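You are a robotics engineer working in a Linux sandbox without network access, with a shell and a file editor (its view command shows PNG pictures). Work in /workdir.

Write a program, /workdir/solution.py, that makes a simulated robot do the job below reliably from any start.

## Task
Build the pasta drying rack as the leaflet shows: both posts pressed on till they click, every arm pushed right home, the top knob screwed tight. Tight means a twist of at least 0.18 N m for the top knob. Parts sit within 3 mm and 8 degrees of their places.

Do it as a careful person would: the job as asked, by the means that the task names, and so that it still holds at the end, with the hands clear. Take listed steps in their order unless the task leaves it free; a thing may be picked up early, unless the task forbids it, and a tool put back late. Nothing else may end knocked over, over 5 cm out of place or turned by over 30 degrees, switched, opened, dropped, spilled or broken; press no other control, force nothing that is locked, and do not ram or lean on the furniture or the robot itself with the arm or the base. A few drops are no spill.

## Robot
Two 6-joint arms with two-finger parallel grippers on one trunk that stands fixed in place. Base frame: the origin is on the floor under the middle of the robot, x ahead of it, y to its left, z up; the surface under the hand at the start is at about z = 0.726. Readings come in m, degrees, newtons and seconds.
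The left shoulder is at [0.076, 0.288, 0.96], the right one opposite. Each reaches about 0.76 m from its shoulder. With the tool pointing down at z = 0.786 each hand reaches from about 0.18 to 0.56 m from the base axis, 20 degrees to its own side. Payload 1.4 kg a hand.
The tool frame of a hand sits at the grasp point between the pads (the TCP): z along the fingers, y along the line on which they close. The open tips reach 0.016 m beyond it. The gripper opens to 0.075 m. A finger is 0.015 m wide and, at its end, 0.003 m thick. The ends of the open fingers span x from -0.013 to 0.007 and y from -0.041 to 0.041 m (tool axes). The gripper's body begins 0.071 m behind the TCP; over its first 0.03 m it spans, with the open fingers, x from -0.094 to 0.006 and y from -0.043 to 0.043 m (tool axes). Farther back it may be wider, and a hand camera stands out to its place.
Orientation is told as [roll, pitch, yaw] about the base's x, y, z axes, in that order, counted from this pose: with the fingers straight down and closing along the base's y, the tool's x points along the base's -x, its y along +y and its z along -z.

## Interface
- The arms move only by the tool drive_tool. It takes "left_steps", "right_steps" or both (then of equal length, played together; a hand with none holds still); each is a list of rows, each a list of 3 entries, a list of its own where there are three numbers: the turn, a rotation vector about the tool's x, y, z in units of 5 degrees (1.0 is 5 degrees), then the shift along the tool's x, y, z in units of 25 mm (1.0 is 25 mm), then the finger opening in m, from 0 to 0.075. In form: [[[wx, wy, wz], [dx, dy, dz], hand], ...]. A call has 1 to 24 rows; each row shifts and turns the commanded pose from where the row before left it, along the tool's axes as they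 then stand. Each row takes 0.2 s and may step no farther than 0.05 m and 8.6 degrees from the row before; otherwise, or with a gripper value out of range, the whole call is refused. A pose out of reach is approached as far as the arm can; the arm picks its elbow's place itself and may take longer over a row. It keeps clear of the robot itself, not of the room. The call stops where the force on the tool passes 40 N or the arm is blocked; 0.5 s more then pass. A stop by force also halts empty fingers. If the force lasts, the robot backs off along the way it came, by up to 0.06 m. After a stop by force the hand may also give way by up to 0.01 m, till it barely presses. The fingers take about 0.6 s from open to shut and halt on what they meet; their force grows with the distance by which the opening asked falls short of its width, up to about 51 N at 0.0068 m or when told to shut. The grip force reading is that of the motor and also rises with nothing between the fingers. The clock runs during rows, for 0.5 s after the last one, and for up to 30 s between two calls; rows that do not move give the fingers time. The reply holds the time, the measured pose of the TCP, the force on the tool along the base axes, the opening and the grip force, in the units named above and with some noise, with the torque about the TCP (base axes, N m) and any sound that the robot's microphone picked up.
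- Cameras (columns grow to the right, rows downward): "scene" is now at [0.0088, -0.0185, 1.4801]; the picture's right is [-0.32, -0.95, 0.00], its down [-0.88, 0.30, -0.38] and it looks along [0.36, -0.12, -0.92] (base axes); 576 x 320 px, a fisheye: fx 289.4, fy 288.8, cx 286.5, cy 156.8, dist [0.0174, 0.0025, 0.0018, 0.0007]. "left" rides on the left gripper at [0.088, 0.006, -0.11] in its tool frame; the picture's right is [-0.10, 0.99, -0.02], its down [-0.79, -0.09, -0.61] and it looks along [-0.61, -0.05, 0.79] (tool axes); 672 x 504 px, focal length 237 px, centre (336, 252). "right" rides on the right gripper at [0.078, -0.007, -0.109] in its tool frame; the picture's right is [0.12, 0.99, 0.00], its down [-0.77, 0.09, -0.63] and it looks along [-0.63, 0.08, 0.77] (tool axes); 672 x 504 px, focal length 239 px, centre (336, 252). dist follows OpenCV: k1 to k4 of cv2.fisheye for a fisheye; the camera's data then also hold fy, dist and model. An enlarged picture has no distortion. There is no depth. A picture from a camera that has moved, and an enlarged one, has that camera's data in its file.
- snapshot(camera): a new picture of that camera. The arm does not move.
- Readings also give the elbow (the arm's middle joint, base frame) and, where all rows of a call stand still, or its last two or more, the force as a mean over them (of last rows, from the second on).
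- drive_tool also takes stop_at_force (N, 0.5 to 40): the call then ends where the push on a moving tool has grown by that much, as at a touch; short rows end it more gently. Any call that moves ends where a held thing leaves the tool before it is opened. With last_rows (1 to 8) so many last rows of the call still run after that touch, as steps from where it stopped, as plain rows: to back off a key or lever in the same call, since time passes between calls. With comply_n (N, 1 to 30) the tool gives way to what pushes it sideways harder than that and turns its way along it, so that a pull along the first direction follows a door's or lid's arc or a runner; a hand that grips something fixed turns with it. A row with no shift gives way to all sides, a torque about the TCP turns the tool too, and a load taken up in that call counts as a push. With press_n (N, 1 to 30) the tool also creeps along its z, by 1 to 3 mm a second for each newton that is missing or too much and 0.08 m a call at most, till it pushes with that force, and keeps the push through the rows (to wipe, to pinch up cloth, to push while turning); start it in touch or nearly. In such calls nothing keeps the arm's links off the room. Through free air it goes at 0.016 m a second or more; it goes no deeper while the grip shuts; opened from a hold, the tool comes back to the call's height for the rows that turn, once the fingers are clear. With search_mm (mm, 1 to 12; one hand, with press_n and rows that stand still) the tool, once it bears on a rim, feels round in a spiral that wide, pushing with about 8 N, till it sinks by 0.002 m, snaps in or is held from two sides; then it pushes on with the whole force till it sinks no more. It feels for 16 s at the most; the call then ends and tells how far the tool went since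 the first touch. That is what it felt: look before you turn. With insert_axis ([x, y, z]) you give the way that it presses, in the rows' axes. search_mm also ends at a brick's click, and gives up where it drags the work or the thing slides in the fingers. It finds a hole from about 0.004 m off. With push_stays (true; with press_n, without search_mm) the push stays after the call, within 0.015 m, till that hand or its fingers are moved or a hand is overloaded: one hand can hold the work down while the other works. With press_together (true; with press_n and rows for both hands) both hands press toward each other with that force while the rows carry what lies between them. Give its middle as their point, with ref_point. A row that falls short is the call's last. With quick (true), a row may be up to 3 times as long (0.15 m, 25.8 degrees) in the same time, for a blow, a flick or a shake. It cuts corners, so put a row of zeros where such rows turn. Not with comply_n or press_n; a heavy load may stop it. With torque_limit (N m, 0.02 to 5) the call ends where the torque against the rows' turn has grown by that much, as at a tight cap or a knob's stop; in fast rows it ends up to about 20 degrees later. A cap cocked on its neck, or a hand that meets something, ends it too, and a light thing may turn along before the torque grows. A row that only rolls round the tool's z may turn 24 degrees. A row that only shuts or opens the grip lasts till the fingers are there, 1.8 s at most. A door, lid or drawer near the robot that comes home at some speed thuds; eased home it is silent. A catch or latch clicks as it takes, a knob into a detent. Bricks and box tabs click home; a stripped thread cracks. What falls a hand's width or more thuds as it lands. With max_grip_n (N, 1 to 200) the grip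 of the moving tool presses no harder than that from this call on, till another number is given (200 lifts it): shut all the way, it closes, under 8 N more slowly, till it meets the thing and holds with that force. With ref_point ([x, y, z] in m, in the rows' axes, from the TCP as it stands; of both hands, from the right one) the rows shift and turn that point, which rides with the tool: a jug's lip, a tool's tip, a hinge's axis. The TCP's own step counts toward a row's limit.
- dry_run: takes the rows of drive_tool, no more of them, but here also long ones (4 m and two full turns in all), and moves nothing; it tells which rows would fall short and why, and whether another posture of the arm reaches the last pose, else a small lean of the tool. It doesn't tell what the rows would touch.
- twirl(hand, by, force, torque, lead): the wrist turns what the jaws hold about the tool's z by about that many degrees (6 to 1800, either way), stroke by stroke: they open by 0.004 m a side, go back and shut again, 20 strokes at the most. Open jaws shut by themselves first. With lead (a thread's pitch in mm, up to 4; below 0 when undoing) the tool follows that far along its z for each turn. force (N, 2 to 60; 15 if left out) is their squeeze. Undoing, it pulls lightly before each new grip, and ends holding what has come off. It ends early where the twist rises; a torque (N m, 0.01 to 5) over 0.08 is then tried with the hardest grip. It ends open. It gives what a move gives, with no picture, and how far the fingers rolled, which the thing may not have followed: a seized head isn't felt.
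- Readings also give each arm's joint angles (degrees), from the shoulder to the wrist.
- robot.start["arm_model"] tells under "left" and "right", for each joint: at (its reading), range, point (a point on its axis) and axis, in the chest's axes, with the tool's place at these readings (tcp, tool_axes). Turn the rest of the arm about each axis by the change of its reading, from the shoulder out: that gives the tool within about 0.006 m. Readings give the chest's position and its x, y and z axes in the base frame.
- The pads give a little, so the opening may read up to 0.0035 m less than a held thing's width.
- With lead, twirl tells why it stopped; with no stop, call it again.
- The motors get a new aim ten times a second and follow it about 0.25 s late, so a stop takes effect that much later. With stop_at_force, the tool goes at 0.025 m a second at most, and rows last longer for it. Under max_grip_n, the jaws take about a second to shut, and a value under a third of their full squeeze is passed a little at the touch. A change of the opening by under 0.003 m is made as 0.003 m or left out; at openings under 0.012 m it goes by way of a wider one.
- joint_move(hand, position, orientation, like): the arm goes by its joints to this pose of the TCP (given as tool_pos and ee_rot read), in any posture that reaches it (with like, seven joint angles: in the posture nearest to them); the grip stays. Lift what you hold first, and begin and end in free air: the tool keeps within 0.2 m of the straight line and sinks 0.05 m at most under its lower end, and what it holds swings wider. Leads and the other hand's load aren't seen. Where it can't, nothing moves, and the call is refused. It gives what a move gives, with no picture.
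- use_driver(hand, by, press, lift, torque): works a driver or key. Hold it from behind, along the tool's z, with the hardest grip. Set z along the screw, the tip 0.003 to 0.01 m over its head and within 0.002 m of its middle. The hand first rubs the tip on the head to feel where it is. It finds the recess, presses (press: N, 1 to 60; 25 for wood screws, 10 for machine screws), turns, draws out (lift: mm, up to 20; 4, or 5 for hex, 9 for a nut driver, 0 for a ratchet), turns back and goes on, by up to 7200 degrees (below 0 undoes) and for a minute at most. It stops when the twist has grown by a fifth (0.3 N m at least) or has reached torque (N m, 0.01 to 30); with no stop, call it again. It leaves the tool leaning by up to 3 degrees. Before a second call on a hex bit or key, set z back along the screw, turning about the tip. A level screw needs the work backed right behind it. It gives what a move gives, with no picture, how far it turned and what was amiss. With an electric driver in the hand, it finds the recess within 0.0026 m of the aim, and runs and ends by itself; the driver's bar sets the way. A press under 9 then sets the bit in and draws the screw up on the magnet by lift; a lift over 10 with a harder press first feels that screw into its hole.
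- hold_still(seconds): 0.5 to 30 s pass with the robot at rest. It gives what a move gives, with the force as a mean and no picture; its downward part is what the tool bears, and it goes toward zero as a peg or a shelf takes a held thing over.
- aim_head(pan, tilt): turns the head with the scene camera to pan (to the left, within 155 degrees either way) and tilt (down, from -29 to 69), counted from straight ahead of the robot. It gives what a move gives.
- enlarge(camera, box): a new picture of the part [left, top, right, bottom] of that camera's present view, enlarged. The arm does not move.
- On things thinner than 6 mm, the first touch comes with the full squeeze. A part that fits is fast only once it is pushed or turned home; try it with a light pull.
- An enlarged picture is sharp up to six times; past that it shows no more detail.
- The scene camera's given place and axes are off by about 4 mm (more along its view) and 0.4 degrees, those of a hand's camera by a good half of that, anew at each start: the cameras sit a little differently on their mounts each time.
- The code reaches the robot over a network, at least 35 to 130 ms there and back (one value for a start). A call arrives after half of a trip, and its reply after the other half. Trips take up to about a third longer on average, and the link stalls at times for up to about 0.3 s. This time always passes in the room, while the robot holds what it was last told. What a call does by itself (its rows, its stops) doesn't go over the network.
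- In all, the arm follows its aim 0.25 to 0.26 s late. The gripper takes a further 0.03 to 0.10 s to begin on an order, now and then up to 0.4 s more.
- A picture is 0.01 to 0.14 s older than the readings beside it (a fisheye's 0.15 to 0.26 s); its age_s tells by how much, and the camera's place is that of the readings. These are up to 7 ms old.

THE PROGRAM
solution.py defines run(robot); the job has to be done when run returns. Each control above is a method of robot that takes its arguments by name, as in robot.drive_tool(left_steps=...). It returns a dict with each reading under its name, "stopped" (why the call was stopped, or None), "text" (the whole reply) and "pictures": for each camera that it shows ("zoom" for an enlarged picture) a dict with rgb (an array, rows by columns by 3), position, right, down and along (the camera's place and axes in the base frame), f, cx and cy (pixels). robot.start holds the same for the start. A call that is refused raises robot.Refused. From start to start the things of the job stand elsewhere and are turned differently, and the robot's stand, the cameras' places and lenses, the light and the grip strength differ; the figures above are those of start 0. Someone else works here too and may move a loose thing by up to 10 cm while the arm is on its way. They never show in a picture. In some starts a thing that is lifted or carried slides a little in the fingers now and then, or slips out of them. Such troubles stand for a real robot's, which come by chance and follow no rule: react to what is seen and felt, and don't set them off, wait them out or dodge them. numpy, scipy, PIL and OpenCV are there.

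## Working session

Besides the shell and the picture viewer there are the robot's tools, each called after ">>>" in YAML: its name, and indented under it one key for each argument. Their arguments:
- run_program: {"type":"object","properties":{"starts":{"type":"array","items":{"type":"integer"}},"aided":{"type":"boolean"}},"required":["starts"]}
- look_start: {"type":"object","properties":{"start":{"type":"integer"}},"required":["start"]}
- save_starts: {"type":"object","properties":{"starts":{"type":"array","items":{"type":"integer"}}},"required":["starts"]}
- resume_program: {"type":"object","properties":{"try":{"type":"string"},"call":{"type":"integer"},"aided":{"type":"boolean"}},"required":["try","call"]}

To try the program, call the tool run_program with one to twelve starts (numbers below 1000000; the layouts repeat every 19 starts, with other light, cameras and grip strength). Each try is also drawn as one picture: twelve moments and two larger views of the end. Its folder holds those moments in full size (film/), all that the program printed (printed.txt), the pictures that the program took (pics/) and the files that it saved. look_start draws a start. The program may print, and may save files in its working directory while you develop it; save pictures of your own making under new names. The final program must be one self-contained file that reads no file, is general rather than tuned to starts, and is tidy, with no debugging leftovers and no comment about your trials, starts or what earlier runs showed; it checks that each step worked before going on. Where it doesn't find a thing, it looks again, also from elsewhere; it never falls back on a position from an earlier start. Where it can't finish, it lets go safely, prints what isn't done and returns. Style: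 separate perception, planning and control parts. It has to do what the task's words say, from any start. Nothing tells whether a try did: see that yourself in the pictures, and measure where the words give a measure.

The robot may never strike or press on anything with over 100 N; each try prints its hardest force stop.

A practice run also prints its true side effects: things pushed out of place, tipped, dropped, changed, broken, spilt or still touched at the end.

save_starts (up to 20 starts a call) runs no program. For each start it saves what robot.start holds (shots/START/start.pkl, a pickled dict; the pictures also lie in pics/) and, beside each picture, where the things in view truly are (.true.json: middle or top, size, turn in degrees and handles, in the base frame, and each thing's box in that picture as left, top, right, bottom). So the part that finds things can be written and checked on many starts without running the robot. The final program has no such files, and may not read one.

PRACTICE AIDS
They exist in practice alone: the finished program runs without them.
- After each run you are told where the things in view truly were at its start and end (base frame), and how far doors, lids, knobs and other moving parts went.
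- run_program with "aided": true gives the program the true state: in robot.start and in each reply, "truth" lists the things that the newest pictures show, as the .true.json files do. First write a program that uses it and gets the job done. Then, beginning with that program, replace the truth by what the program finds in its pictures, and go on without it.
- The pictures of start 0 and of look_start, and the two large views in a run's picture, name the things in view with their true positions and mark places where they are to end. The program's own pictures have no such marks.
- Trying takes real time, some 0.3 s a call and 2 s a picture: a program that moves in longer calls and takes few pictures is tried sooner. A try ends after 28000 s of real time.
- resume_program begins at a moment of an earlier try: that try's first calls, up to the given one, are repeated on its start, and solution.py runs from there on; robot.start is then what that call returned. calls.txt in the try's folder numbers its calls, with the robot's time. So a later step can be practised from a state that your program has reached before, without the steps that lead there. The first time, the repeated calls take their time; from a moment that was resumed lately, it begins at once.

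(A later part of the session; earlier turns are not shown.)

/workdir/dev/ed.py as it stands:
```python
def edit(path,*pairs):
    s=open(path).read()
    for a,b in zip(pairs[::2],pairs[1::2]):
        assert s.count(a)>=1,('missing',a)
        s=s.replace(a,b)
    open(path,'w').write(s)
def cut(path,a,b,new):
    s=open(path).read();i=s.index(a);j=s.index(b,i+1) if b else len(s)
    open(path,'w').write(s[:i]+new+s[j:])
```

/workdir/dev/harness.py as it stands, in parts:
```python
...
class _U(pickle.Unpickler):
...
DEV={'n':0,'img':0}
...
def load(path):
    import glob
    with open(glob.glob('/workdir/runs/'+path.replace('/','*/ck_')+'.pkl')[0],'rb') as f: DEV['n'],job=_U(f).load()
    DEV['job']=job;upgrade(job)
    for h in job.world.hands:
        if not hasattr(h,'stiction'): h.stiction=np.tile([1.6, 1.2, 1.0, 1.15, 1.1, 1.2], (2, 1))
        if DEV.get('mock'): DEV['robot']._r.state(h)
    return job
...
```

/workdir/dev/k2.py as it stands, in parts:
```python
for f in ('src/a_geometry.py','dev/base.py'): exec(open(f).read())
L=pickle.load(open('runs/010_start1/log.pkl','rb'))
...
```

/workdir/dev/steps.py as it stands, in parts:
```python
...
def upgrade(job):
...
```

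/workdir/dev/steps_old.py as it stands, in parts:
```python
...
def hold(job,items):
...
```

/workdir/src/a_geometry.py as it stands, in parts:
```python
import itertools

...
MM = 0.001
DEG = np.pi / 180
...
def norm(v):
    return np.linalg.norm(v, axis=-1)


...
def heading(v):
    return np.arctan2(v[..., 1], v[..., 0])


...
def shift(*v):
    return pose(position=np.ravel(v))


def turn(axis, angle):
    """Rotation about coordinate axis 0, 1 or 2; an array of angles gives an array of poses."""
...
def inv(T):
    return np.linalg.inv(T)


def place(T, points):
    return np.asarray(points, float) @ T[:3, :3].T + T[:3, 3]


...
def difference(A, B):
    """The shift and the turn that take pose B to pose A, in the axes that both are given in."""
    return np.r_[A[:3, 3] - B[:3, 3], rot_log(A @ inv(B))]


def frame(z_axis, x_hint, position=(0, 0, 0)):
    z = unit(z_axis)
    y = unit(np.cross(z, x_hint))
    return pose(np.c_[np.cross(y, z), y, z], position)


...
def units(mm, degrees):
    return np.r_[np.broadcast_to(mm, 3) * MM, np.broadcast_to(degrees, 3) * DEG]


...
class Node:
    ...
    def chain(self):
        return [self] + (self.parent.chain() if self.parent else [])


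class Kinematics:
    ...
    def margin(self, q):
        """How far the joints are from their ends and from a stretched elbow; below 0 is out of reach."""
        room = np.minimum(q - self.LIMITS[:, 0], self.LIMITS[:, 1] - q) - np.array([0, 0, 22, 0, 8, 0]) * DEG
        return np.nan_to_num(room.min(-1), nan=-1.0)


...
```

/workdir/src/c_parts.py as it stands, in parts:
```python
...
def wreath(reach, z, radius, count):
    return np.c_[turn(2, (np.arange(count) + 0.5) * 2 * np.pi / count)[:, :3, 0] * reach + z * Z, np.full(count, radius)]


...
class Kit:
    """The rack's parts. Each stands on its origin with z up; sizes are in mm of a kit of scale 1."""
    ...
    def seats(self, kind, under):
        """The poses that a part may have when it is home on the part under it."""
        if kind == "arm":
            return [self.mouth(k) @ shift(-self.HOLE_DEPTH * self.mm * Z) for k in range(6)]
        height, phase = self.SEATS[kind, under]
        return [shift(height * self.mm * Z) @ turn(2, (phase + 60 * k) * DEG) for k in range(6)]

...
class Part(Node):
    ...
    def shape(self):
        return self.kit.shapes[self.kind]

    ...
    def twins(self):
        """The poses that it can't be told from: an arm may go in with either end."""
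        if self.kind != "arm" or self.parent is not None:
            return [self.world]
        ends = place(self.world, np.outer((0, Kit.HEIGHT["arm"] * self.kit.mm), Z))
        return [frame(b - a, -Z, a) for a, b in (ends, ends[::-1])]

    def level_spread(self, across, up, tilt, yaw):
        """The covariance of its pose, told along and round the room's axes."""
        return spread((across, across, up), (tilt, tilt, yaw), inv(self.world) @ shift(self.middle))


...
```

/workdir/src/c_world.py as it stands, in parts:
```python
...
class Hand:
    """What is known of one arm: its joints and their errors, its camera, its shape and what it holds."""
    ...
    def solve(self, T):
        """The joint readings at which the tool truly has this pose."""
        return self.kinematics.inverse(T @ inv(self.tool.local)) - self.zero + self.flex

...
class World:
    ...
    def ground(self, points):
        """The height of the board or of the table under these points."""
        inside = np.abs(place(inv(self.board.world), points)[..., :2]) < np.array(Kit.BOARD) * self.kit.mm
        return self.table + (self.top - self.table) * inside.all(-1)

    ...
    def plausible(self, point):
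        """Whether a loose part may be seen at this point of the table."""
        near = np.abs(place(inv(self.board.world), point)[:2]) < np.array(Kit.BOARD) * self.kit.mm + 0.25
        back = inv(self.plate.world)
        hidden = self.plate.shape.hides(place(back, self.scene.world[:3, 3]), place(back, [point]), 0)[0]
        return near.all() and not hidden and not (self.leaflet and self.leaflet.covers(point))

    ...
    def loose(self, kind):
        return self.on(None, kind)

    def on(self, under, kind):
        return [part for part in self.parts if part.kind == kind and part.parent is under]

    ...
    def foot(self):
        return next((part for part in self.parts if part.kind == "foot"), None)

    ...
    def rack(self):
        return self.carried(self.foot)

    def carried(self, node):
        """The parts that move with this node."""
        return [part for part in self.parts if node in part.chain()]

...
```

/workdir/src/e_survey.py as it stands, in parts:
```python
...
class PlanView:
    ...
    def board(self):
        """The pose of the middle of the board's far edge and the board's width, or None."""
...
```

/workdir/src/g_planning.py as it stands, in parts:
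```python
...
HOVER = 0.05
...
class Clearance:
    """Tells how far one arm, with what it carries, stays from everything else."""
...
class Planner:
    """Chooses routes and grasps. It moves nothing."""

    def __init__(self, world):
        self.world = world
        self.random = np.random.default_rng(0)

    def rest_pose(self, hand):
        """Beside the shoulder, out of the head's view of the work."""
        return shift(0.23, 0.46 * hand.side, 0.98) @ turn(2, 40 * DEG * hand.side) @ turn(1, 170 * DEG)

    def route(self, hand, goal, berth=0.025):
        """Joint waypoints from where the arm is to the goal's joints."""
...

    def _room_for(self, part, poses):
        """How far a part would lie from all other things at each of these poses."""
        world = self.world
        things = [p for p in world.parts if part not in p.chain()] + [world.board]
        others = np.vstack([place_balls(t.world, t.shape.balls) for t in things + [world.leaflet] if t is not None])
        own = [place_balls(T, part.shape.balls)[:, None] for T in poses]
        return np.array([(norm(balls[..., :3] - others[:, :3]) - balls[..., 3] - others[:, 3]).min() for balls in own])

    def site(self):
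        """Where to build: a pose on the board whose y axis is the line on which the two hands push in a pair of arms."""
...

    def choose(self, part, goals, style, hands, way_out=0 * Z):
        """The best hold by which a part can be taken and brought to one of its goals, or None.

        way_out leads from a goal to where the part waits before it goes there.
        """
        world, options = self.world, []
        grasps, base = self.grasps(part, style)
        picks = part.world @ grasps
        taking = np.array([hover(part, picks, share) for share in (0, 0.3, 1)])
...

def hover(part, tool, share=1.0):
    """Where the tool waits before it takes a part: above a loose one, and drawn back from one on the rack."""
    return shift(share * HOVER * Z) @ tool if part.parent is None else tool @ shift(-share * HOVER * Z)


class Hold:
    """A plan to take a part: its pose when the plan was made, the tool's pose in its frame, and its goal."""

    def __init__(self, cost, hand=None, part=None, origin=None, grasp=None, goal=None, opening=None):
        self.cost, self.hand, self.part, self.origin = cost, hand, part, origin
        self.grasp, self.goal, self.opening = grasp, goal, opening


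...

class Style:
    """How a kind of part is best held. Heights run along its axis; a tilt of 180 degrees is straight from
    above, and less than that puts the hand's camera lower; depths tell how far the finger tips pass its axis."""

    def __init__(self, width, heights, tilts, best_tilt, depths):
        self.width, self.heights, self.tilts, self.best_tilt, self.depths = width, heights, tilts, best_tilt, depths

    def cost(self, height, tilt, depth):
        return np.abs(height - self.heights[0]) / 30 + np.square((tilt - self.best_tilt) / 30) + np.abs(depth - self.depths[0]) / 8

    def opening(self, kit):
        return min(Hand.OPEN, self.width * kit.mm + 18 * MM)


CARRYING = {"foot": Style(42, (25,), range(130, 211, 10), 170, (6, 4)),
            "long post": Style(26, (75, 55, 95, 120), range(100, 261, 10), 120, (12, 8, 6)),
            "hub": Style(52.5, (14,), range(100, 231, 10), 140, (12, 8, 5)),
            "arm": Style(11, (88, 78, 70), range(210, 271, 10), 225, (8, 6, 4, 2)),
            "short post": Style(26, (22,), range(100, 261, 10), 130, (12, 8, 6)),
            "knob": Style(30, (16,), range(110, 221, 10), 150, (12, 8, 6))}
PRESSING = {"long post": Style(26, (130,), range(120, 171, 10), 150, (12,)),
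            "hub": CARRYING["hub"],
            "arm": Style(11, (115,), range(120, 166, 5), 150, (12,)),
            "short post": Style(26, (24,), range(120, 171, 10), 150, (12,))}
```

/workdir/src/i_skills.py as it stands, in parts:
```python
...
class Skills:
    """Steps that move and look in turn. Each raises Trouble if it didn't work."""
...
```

View /workdir/view/b.png

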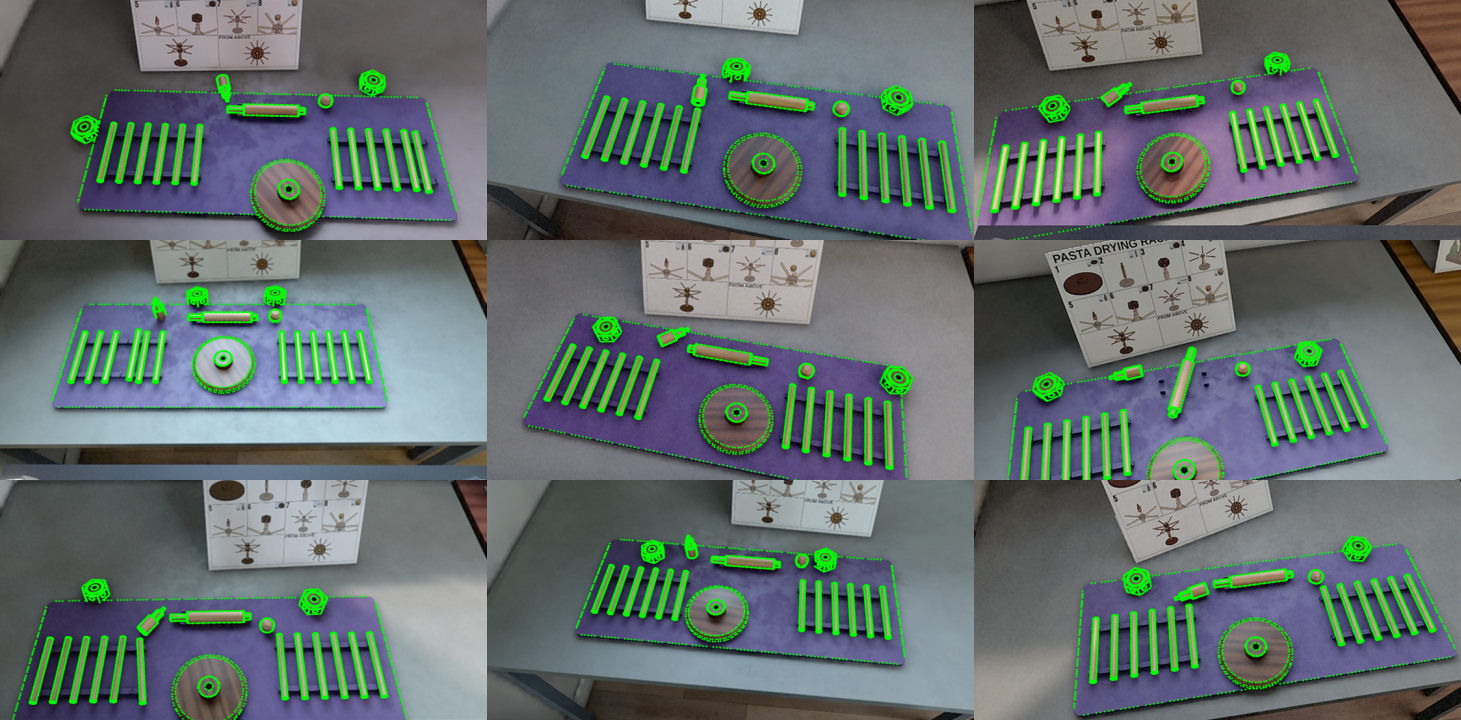

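```bash
cd /workdir && cp -r src /tmp/src_ctx5 && python - <<'E'
import sys;sys.path.insert(0,'dev')
from ed import *
P='src/g_planning.py'
cut(P,'    def choose(self, part','def hover(','''    def choose(self, part, errand, style, below=np.inf):
        """The best hold by which a part can be taken and brought to one of the errand's goals, or None."""
        world, options = self.world, []
        grasps, base = self.grasps(part, style)
        picks = part.world @ grasps
        taking = np.array([hover(part, picks, share) for share in (0, 0.3, 1)])
        for hand in errand.hands:
            first = hand.ease(taking).min(0)
            usable = np.flatnonzero(first > 2 * DEG)
            for goal in errand.goals:
                leaving = errand.stations(goal @ grasps[usable])
                second = hand.ease(leaving).min(0)
                cost = base[usable] + 2 * np.exp(-first[usable] / (8 * DEG)) + 4 * np.exp(-second / (12 * DEG))
                options += [(cost[k], hand, usable[k], goal, leaving[:, k]) for k in np.flatnonzero(second > 4 * DEG)]
        opening, empty = style.opening(world.kit), np.zeros((0, 4))
        before = {hand: Clearance(world, hand, opening, (), empty) for hand in errand.hands}
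        after = {hand: Clearance(world, hand, opening, world.carried(part.chain()[-1]), empty) for hand in errand.hands}
        best, room = Hold(below), {}
        for cost, hand, k, goal, leaving in sorted(options, key=lambda option: option[0]):
            if cost >= best.cost:
                break
            if (hand, k) not in room:
                room[hand, k] = before[hand](hand.solve(taking[:, k])).min()
            if room[hand, k] > 0.5 * MM:
                spare = after[hand](hand.solve(leaving)).min()
                cost += 3 * np.exp(-room[hand, k] / (1.5 * MM)) + 3 * np.exp(-max(spare, 0) / (4 * MM))
                if spare > 0.5 * MM and cost < best.cost:
                    best = Hold(cost, hand, part, part.world, grasps[k], goal, opening)
        return best if best.hand else None

    def direct(self, parts, errand):
        """A hold on the first of these loose parts that is easy to bring to a goal, else the best one, or None."""
        best = Hold(np.inf)
        for part in parts:
            for twin in part.twins() if best.cost > 4 else ():
                with part.imagined(twin):
                    best = self.choose(part, errand, CARRYING[part.kind], best.cost) or best
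        return best if best.hand else None

    def resting_places(self, part, like, count):
        """Poses, lying as in the pose like or else standing, on free and flat spots away from the rack."""
        world, (deep, wide) = self.world, np.array(Kit.BOARD) * self.world.kit.mm
        axis = like[:3, 2] * ((0, 0, 1) if abs(like[2, 2]) > 0.7 else (1, 1, 0))
        attitudes = [frame(axis, like[:3, 0])] + [np.eye(4)] * (part.kind in ("hub", "knob", "short post"))
        poses = []
        for x, y, yaw in self.random.uniform((0.04 - deep, -wide, 0), (deep + 0.12, wide, 2 * np.pi), (12 * count, 3)):
            T = turn(2, yaw) @ attitudes[len(poses) % len(attitudes)] @ shift(-part.shape.centre)
            spot, corners = place(world.board.world, (x, y, 0)), place(T, part.shape.corners)
            under = world.ground(spot + np.r_[0.6 * corners, wreath(0.025, 0, 0, 8)[:, :3]])
            if np.ptp(under) == 0 and world.plausible(spot) and norm((spot - world.foot.middle)[:2]) > self.SHADOW:
                poses.append(shift(*spot[:2], under[0] - corners[:, 2].min()) @ T)
        return [T for T, room in zip(poses, self.room_for(part, poses)) if room > 15 * MM][:count]

    def detour(self, parts, errand, hands, below=np.inf):
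        """A hold by which one of these hands can lay a part where it is easier to take for an errand, or None."""
        for part in parts:
            best, style, ranked = Hold(below), CARRYING[part.kind], []
            for T in self.resting_places(part, part.world, 120):
                with part.imagined(T):
                    ranked += filter(None, [self.choose(part, errand, style, min(below, 8))])
            for second in sorted(ranked, key=lambda hold: hold.cost):
                first = self.choose(part, Errand(hands, [second.origin], HOVER * Z), MOVING[part.kind], best.cost - second.cost)
                if first:
                    best, first.cost = first, first.cost + second.cost
            if best.hand:
                return best
        return None

    def best_goal(self, hand, errand):
        """The goal that a hand can best bring its part to, or None."""
        room, grasp = Clearance(self.world, hand, load=np.zeros((0, 4))), inv(hand.held.local)
        best = (np.inf, None)
        for goal in errand.goals:
            joints = hand.solve(errand.stations(goal @ grasp))
            ease = hand.kinematics.margin(joints).min()
            spare = room(joints).min() if ease > 0 else -1
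            if spare > -1.5 * MM:
                best = min(best, (np.exp(-ease / (12 * DEG)) + np.exp(-spare / (6 * MM)), goal), key=lambda option: option[0])
        return best[1]


''')
edit(P,'_room_for','room_for','''It moves nothing."""
''','''It moves nothing."""

    SHADOW = 0.2
''','''class Hold:''','''class Errand:
    """Poses, to one of which one of these hands is to bring a part; way_out leads from there to where it waits first."""

    def __init__(self, hands, goals, way_out=0 * Z):
        self.hands, self.goals, self.way_out = hands, goals, way_out

    def stations(self, tool):
        """The tool's poses at the goal, before it and after it."""
        return np.array([tool, shift(self.way_out) @ tool, tool @ shift(-HOVER * Z)])


class Hold:''')
cut(P,'class Style:',None,'''class Style:
    """How a kind of part is best held. Heights run along its axis; a tilt of 180 degrees is straight from
    above, and less than that puts the hand's camera lower; depths tell how far the finger tips pass its axis."""

    def __init__(self, width, heights, tilts, best_tilts, depths):
        self.width, self.heights, self.tilts, self.best_tilts, self.depths = width, heights, tilts, best_tilts, depths

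    def cost(self, height, tilt, depth):
        slant = np.square(np.subtract.outer(self.best_tilts, tilt) / 30).min(0)
        return np.abs(height - self.heights[0]) / 30 + slant + np.abs(depth - self.depths[0]) / 8

    def opening(self, kit):
        return min(Hand.OPEN, self.width * kit.mm + 18 * MM)


CARRYING = {"foot": Style(42, (25,), range(130, 211, 10), [170], (6, 4)),
            "long post": Style(26, (75, 55, 95, 120), range(100, 261, 10), [120], (12, 8, 6)),
            "hub": Style(52.5, (14, 18), range(120, 231, 4), [140], (12, 8, 4, 0)),
            "arm": Style(11, (92, 104, 80, 68), [*range(100, 151, 10), *range(210, 271, 10)], [135, 225], (8, 6, 4, 2)),
            "short post": Style(26, (22,), range(95, 261, 5), [130], (12, 8, 5)),
            "knob": Style(30, (16,), range(110, 221, 5), [150], (12, 8, 5))}
MOVING = {kind: Style(style.width, style.heights + {"arm": (56, 44)}.get(kind, ()), range(30, 331, 10),
                      range(60, 301, 30), style.depths) for kind, style in CARRYING.items()}
PRESSING = {"long post": Style(26, (130,), range(120, 171, 10), [150], (12,)),
            "hub": Style(52.5, (14,), range(100, 231, 10), [140], (12, 8, 5)),
            "arm": Style(11, (115,), range(120, 166, 5), [140], (12,)),
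            "short post": Style(26, (24,), range(120, 171, 10), [150], (12,))}


''')
edit('src/c_parts.py','''    def level_spread(''','''    @contextlib.contextmanager
    def imagined(self, T):
        """Lets it have another pose for a while."""
        before, self.world = self.local, T
        yield
        self.local = before

    def level_spread(''')
edit('src/a_geometry.py','import itertools','import contextlib\nimport itertools')
E
cat > dev/p3.py <<'E'
exec(open('/workdir/dev/ld.py').read())
def world(s):
    job=DEV['job']=_U(open(f'/workdir/worlds/{s}.pkl','rb')).load()[1];upgrade(job);return job
def tilt(G): return np.arctan2(-G[2,0],G[2,2])/DEG%360
def nm(h): return '%s%d/%.0f'%(h.hand.name[0],round(tilt(h.grasp)),h.cost) if h else 'NONE'
def plan(job,kind,under,seats,hands):
    w=job.world;goals=[under.world@S for S in seats];e=Errand(hands,goals,goals[0][:3,2]*(Kit.ENTRY[kind]*w.kit.mm+Skills.STAND_OFF));o=''
    parts=sorted([p for p in w.loose(kind) if kind!='arm' or hands[0].side*place(inv(job.site),p.middle)[1]>0],key=lambda p:norm(p.middle-job.site[:3,3]))
    h=job.planner.direct(parts,e)
    if kind in('knob','short post'): o='[%d]'%(100*norm((parts[0].middle-job.site[:3,3])[:2]))
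    if h is None or h.cost>9:
        d=job.planner.detour(parts,e,w.hands);o+=nm(d)+'>'
        if d: d.part.world=d.goal;h=job.planner.direct([d.part],e);o+='^'*int(d.goal[2,2]>.7)
    p=h.part if h else parts[0];p.parent=under;p.seat=p.local=seats[0];p.home=True
    return o+nm(h)
if __name__=='__main__':
  for s in map(int,sys.argv[1:]):
    job=world(s);w=job.world;job.site=job.planner.site();o=[];t0=time.time()
    w.foot.world=job.site@turn(2,np.pi/2)
    def stack(kind,under):
        o.append(kind[0].upper()+':'+plan(job,kind,under,w.kit.seats(kind,under.kind),w.hands));return w.on(under,kind)[0]
    def arms(hub):
        c=[]
        for k in range(3):
            w.foot.world=w.foot.world@turn(2,heading(job.site[:3,1])-heading(hub.world[:3,0])-k*np.pi/3)
            for hand,hole in zip(w.hands,(k,k+3)): c.append(plan(job,'arm',hub,[w.kit.seats('arm','hub')[hole]],[hand]))
        o.append(','.join([x for x in c if '>' in x] or c[2:4]))
    post=stack('long post',w.foot);arms(stack('hub',post));stub=stack('short post',post);arms(stack('hub',stub));stack('knob',stub)
    print(s,*o,'%.0fs'%(time.time()-t0),flush=True)
E
(python dev/p3.py 10 11 12 13 14 15 16 17 18 > /tmp/o2 2>&1 &) ; python dev/p3.py 0 1 2 3 4 5 6 7 8 9; sleep 3; cat /tmp/o2
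```

```text
0 L:r70/8>r100/6 H:r128/1 l230/1,r240/1 S:[26]NONE>NONE H:r136/0 l220/1,r120/3 K:[23]r150/2 19s
1 L:r260/7>r130/5 H:r148/1 l220/1,r110/2 S:[21]r130/2 H:r140/0 l220/2,r110/5 K:[21]r140/2 9s
2 L:l270/5>l130/4 H:r136/0 l110/2,r220/1 S:[23]l105/7 H:l136/1 l120/3,r220/1 K:[20]r140/2 7s
3 L:l120/2 H:l140/0 l230/1,r120/3 S:[20]r270/6>r130/2 H:r140/1 l230/3,r120/2 K:[19]r130/3 16s
4 L:l240/6>l120/1 H:l140/0 l240/2,r120/2 S:[19]l140/1 H:r140/0 l110/7,r120/3 K:[16]r190/3>^r140/2 93s
5 L:l120/4 H:l136/1 l250/2,r220/1 S:[25]l90/5>l125/2 H:l144/0 l120/3,r220/2 K:[22]r135/2 14s
6 L:l250/4>l120/1 H:r140/1 l120/4,r120/3 S:[18]l140/1 H:l136/1 l120/3,r120/3 K:[17]r205/7 15s
7 L:r90/5>r130/3 H:l136/1 l260/4,r120/3 S:[18]l290/5>l125/2 H:r140/0 l120/4,r120/3 K:[18]r145/2 24s
8 L:r70/4>r120/1 H:r144/0 l120/3,r240/2 S:[15]l290/5>l130/2 H:l144/0 l120/3,r240/3 K:[11]NONE>NONE 119s
9 L:NONE>NONE H:r136/0 l240/2,r220/1 S:[27]l230/5>l125/2 H:l140/0 l240/3,r220/2 K:[16]r135/4 13s
10 L:r80/4>r120/2 H:r140/0 l240/1,r250/2 S:[23]NONE>NONE H:l136/0 l240/3,r250/6 K:[23]r140/2 20s
11 L:l120/3 H:l132/1 l230/1,r250/3 S:[21]l60/9>l105/7 H:r140/0 l230/3,r120/3 K:[22]r140/2 12s
12 L:l120/5 H:l144/0 l120/2,r230/1 S:[22]l100/6>l125/3 H:r132/0 l120/3,r240/3 K:[22]r140/2 14s
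13 L:l120/2 H:l132/1 l230/1,r220/1 S:[26]l130/1 H:r120/1 NONE>NONE K:[23]r140/2 23s
14 L:r240/4>r120/2 H:l140/0 l240/1,r240/2 S:[24]NONE>NONE H:r140/0 l230/2,r120/3 K:[25]r140/2 20s
15 L:NONE>NONE H:r144/0 l120/3,r240/1 S:[26]l125/3 H:l140/0 l120/3,r240/2 K:[19]r135/2 4s
16 L:l120/4 H:r144/0 l120/3,r120/4 S:[18]l105/6 H:l140/1 l120/3,r120/3 K:[15]NONE>NONE 91s
17 L:NONE>NONE H:r140/0 l220/1,r230/1 S:[25]l140/1 H:l136/0 l220/2,r230/2 K:[24]r140/2 3s
18 L:NONE>l220/14 H:l140/0 l240/1,r240/1 S:[19]l230/4>^l140/1 H:r140/0 l120/3,r230/2 K:[21]r140/2 17s
```

```bash
cd /workdir && cat > /tmp/v.py <<'E'
exec(open('/workdir/dev/p3.py').read().split("if __name__")[0])
for s,kind in [(0,'short post'),(10,'short post'),(14,'short post'),(9,'long post'),(15,'long post'),(17,'long post'),(18,'long post')]:
    job=world(s);w=job.world;job.site=job.planner.site();w.foot.world=job.site;p=w.loose(kind)[0]
    G,c=job.planner.grasps(p,MOVING[kind]);T=p.world@G;o=[]
    for h in w.hands:
        ok=np.flatnonzero(np.minimum(h.ease(T),h.ease(shift(.05*Z)@T))>2*DEG)
        r=Clearance(w,h,0.045)(h.solve(T[ok])) if len(ok) else np.zeros(0)
        o+=[h.name,len(ok),sorted({int(round(tilt(g))) for g in G[ok[r>0]]})]
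    print(s,kind,p.middle,int(heading(p.world[:3,2])/DEG),*o,len(job.planner.resting_places(p,p.world,120)))
job=world(13);w=job.world;job.site=job.planner.site()
for p in w.loose('arm'): print(place(inv(w.board.world),p.middle),place(inv(job.site),p.middle)[1].round(3),(heading(p.world[:3,2])/DEG).round(1))
E
python /tmp/v.py
```

```text
0 short post [0.616 0.112 0.745] -73 left 76 [50, 60, 70, 300] right 0 [] 120
10 short post [0.57  0.04  0.738] -168 left 84 [220, 230, 240, 250] right 72 [220, 230] 120
14 short post [0.57  0.094 0.745] -64 left 81 [50, 60, 70, 80, 90] right 29 [] 120
9 long post [0.577 0.178 0.744] -73 left 572 [40, 50, 60, 70, 80, 90, 100, 260, 270, 280, 290, 300] right 0 [] 106
15 long post [0.463 0.099 0.744] -11 left 437 [40, 50, 60, 70, 80, 90, 100] right 378 [50, 60, 80, 90, 280, 290, 300] 82
17 long post [0.607 0.001 0.743] 84 left 287 [] right 201 [] 106
18 long post [ 0.519 -0.03   0.744] 97 left 372 [220, 230, 240, 250, 260] right 582 [40, 50, 60, 70, 80, 90, 100, 260, 270, 280, 290, 300, 310] 116
[-0.023 -0.153  0.014] -0.162 -0.1
[-0.023  0.153  0.014] 0.139 -0.1
[-0.023  0.273  0.014] 0.258 -0.0
[-0.023 -0.193  0.014] -0.201 -0.1
[-0.017  0.217  0.014] 0.201 -0.0
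[-0.023  0.313  0.014] 0.297 0.0
[-0.023  0.353  0.014] 0.337 0.1
[-0.023  0.193  0.014] 0.179 0.0
[-0.022 -0.353  0.014] -0.359 -0.0
[-0.022 -0.273  0.014] -0.28 -0.1
[-0.023 -0.233  0.014] -0.241 -0.0
[-0.022 -0.313  0.014] -0.32 0.0
```

```bash
cd /workdir && python - <<'E'
import sys;sys.path.insert(0,'dev')
from ed import *
P='src/g_planning.py'
cut(P,'    def choose(self, part','    def direct(','''    def choose(self, part, errand, style, below=np.inf):
        """The best hold by which a part can be taken and brought to one of the errand's goals, or None."""
        world, best, empty = self.world, Hold(below), np.zeros((0, 4))
        grasps, base = self.grasps(part, style)
        taking = np.array([hover(part, part.world @ grasps, share) for share in (0, 0.3, 1)])
        for hand in errand.hands:
            first = hand.ease(taking).min(0)
            usable = np.flatnonzero((first > 2 * DEG) & (base < best.cost))
            leaving = hand.solve(errand.stations(np.array(errand.goals)[:, None] @ grasps[usable]))
            second = hand.kinematics.margin(leaving).min(0)
            costs = np.where(second > 4 * DEG, 4 * np.exp(-second / (12 * DEG)), np.inf) + np.c_[errand.costs]
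            costs += base[usable] + 2 * np.exp(-first[usable] / (8 * DEG))
            for opening, extra in style.openings(world.kit):
                before = Clearance(world, hand, opening, (), empty)
                after = Clearance(world, hand, opening, world.carried(part.chain()[-1]), empty)
                for i in np.argsort(costs.min(0)):
                    if costs[:, i].min() + extra >= best.cost:
                        break
                    totals = costs[:, i] + extra + cramp(before(hand.solve(taking[:, usable[i]]), 0.01).min(), 1.5 * MM)
                    for k in np.argsort(totals)[:6]:
                        if totals[k] < best.cost:
                            cost = totals[k] + cramp(after(leaving[:, k, i], 0.02).min(), 4 * MM)
                            if cost < best.cost:
                                best = Hold(cost, hand, part, part.world, grasps[usable[i]], errand.goals[k], opening)
        return best if best.hand else None

''')
cut(P,'    def detour(','    def best_goal(','''    def detour(self, parts, errand, hands):
        """A hold by which one of these hands can lay a part where it is easy to take for an errand, or nearer to that."""
        for part in parts:
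            places, costs = self.resting_places(part, part.world, 120), []
            for T in places:
                with part.imagined(T):
                    costs.append((self.choose(part, errand, CARRYING[part.kind], 8) or Hold(np.inf)).cost)
            good = [T for T, cost in zip(places, costs) if cost < np.inf]
            if good:
                costs = np.minimum(costs, [10 + min(norm(difference(T, G) / units(100, 20)) for G in good) for T in places])
                hold = self.choose(part, Errand(hands, places, HOVER * Z, costs), MOVING[part.kind])
                if hold:
                    return hold
        return None

''')
edit(P,'''    def __init__(self, hands, goals, way_out=0 * Z):
        self.hands, self.goals, self.way_out = hands, goals, way_out''','''    def __init__(self, hands, goals, way_out=0 * Z, costs=(0,)):
        self.hands, self.goals, self.way_out, self.costs = hands, goals, way_out, np.array(costs)''',
'''    def opening(self, kit):
        return min(Hand.OPEN, self.width * kit.mm + 18 * MM)''','''    def openings(self, kit):
        """How wide the fingers may stand as they come, and what that costs."""
        return [(min(Hand.OPEN, self.width * kit.mm + spare * MM), cost) for spare, cost in ((18, 0), (9, 1.5))]''',
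'''def hover(''','''def cramp(room, scale):
    """What it costs to work with so little room."""
    return 3 * np.exp(-room / scale) if room > 0.5 * MM else np.inf


def hover(''','[120], (12, 8, 6))','[120], (12, 8, 5))')
E
(python dev/p3.py 10 11 12 13 14 15 16 17 18 > /tmp/o2 2>&1 &) ; python dev/p3.py 0 1 2 3 4 5 6 7 8 9; sleep 3; cat /tmp/o2
```

```text
0 L:l120/6 H:r128/1 l230/1,r240/1 S:[26]l50/15>NONE H:r136/0 l220/1,r120/3 K:[23]r150/2 15s
1 L:r110/7 H:r148/1 l220/1,r110/4 S:[21]r130/2 H:r140/0 l220/2,r120/3 K:[21]r140/2 1s
2 L:l120/8 H:r136/0 l110/2,r220/1 S:[23]l110/7 H:l136/1 l120/3,r220/1 K:[20]r140/2 2s
3 L:l120/2 H:l140/0 l230/1,r120/3 S:[20]r270/6>r130/2 H:r140/1 l230/3,r120/2 K:[19]r130/3 14s
4 L:l240/6>l120/1 H:l140/0 l230/3,r120/2 S:[19]l140/1 H:r140/0 l240/3,r120/3 K:[16]r190/3>^r140/2 80s
5 L:l120/4 H:l136/1 l250/2,r220/1 S:[25]l80/6>l125/2 H:l144/0 l120/3,r220/2 K:[22]r135/2 16s
6 L:l250/4>l120/1 H:r140/1 l120/4,r120/3 S:[18]l140/1 H:l136/1 l120/4,r120/3 K:[17]r205/7 21s
7 L:r90/5>r120/3 H:l136/1 l260/4,r120/3 S:[18]l290/5>l125/2 H:r140/0 l120/4,r120/3 K:[18]r145/2 28s
8 L:l120/7 H:r144/0 l120/3,r240/2 S:[15]l290/6>l130/3 H:l144/0 l120/3,r240/3 K:[11]NONE>NONE 100s
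9 L:l50/15>NONE H:r136/0 l240/2,r220/1 S:[27]l230/5>l125/2 H:l140/0 l240/3,r220/2 K:[16]r135/4 15s
10 L:l230/4>l120/2 H:r140/0 l240/1,r250/2 S:[23]l250/20>l225/14 H:l136/0 l240/3,r240/5 K:[23]r140/2 19s
11 L:l120/3 H:l132/1 l230/1,r250/3 S:[21]l60/8>l120/6 H:r140/0 l230/3,r120/3 K:[22]r140/2 12s
12 L:l120/5 H:l144/0 l120/2,r230/1 S:[22]l80/9>l125/7 H:r132/0 l120/3,r240/3 K:[22]r140/2 16s
13 L:l120/2 H:l128/1 l240/3,r220/1 S:[26]l140/1 H:r120/1 l230/2,r220/3 K:[23]r140/2 2s
14 L:r240/4>r120/2 H:l140/0 l240/1,r240/2 S:[24]l70/10>l120/7 H:r140/0 l230/2,r120/3 K:[25]r140/2 22s
15 L:r90/13>r120/6 H:r144/0 l120/3,r240/1 S:[26]l130/2 H:l140/0 l120/3,r240/2 K:[19]r135/2 7s
16 L:l120/4 H:r144/0 l120/3,r120/4 S:[18]l105/6 H:l140/1 l120/3,r120/3 K:[15]NONE>NONE 75s
17 L:l120/7 H:r140/1 l220/1,r230/1 S:[25]l140/1 H:l136/0 l220/2,r230/2 K:[24]r140/2 1s
18 L:r50/17>NONE H:l140/0 l240/1,r240/1 S:[19]l230/4>^l140/1 H:r140/0 l120/3,r230/2 K:[21]r140/2 21s
```

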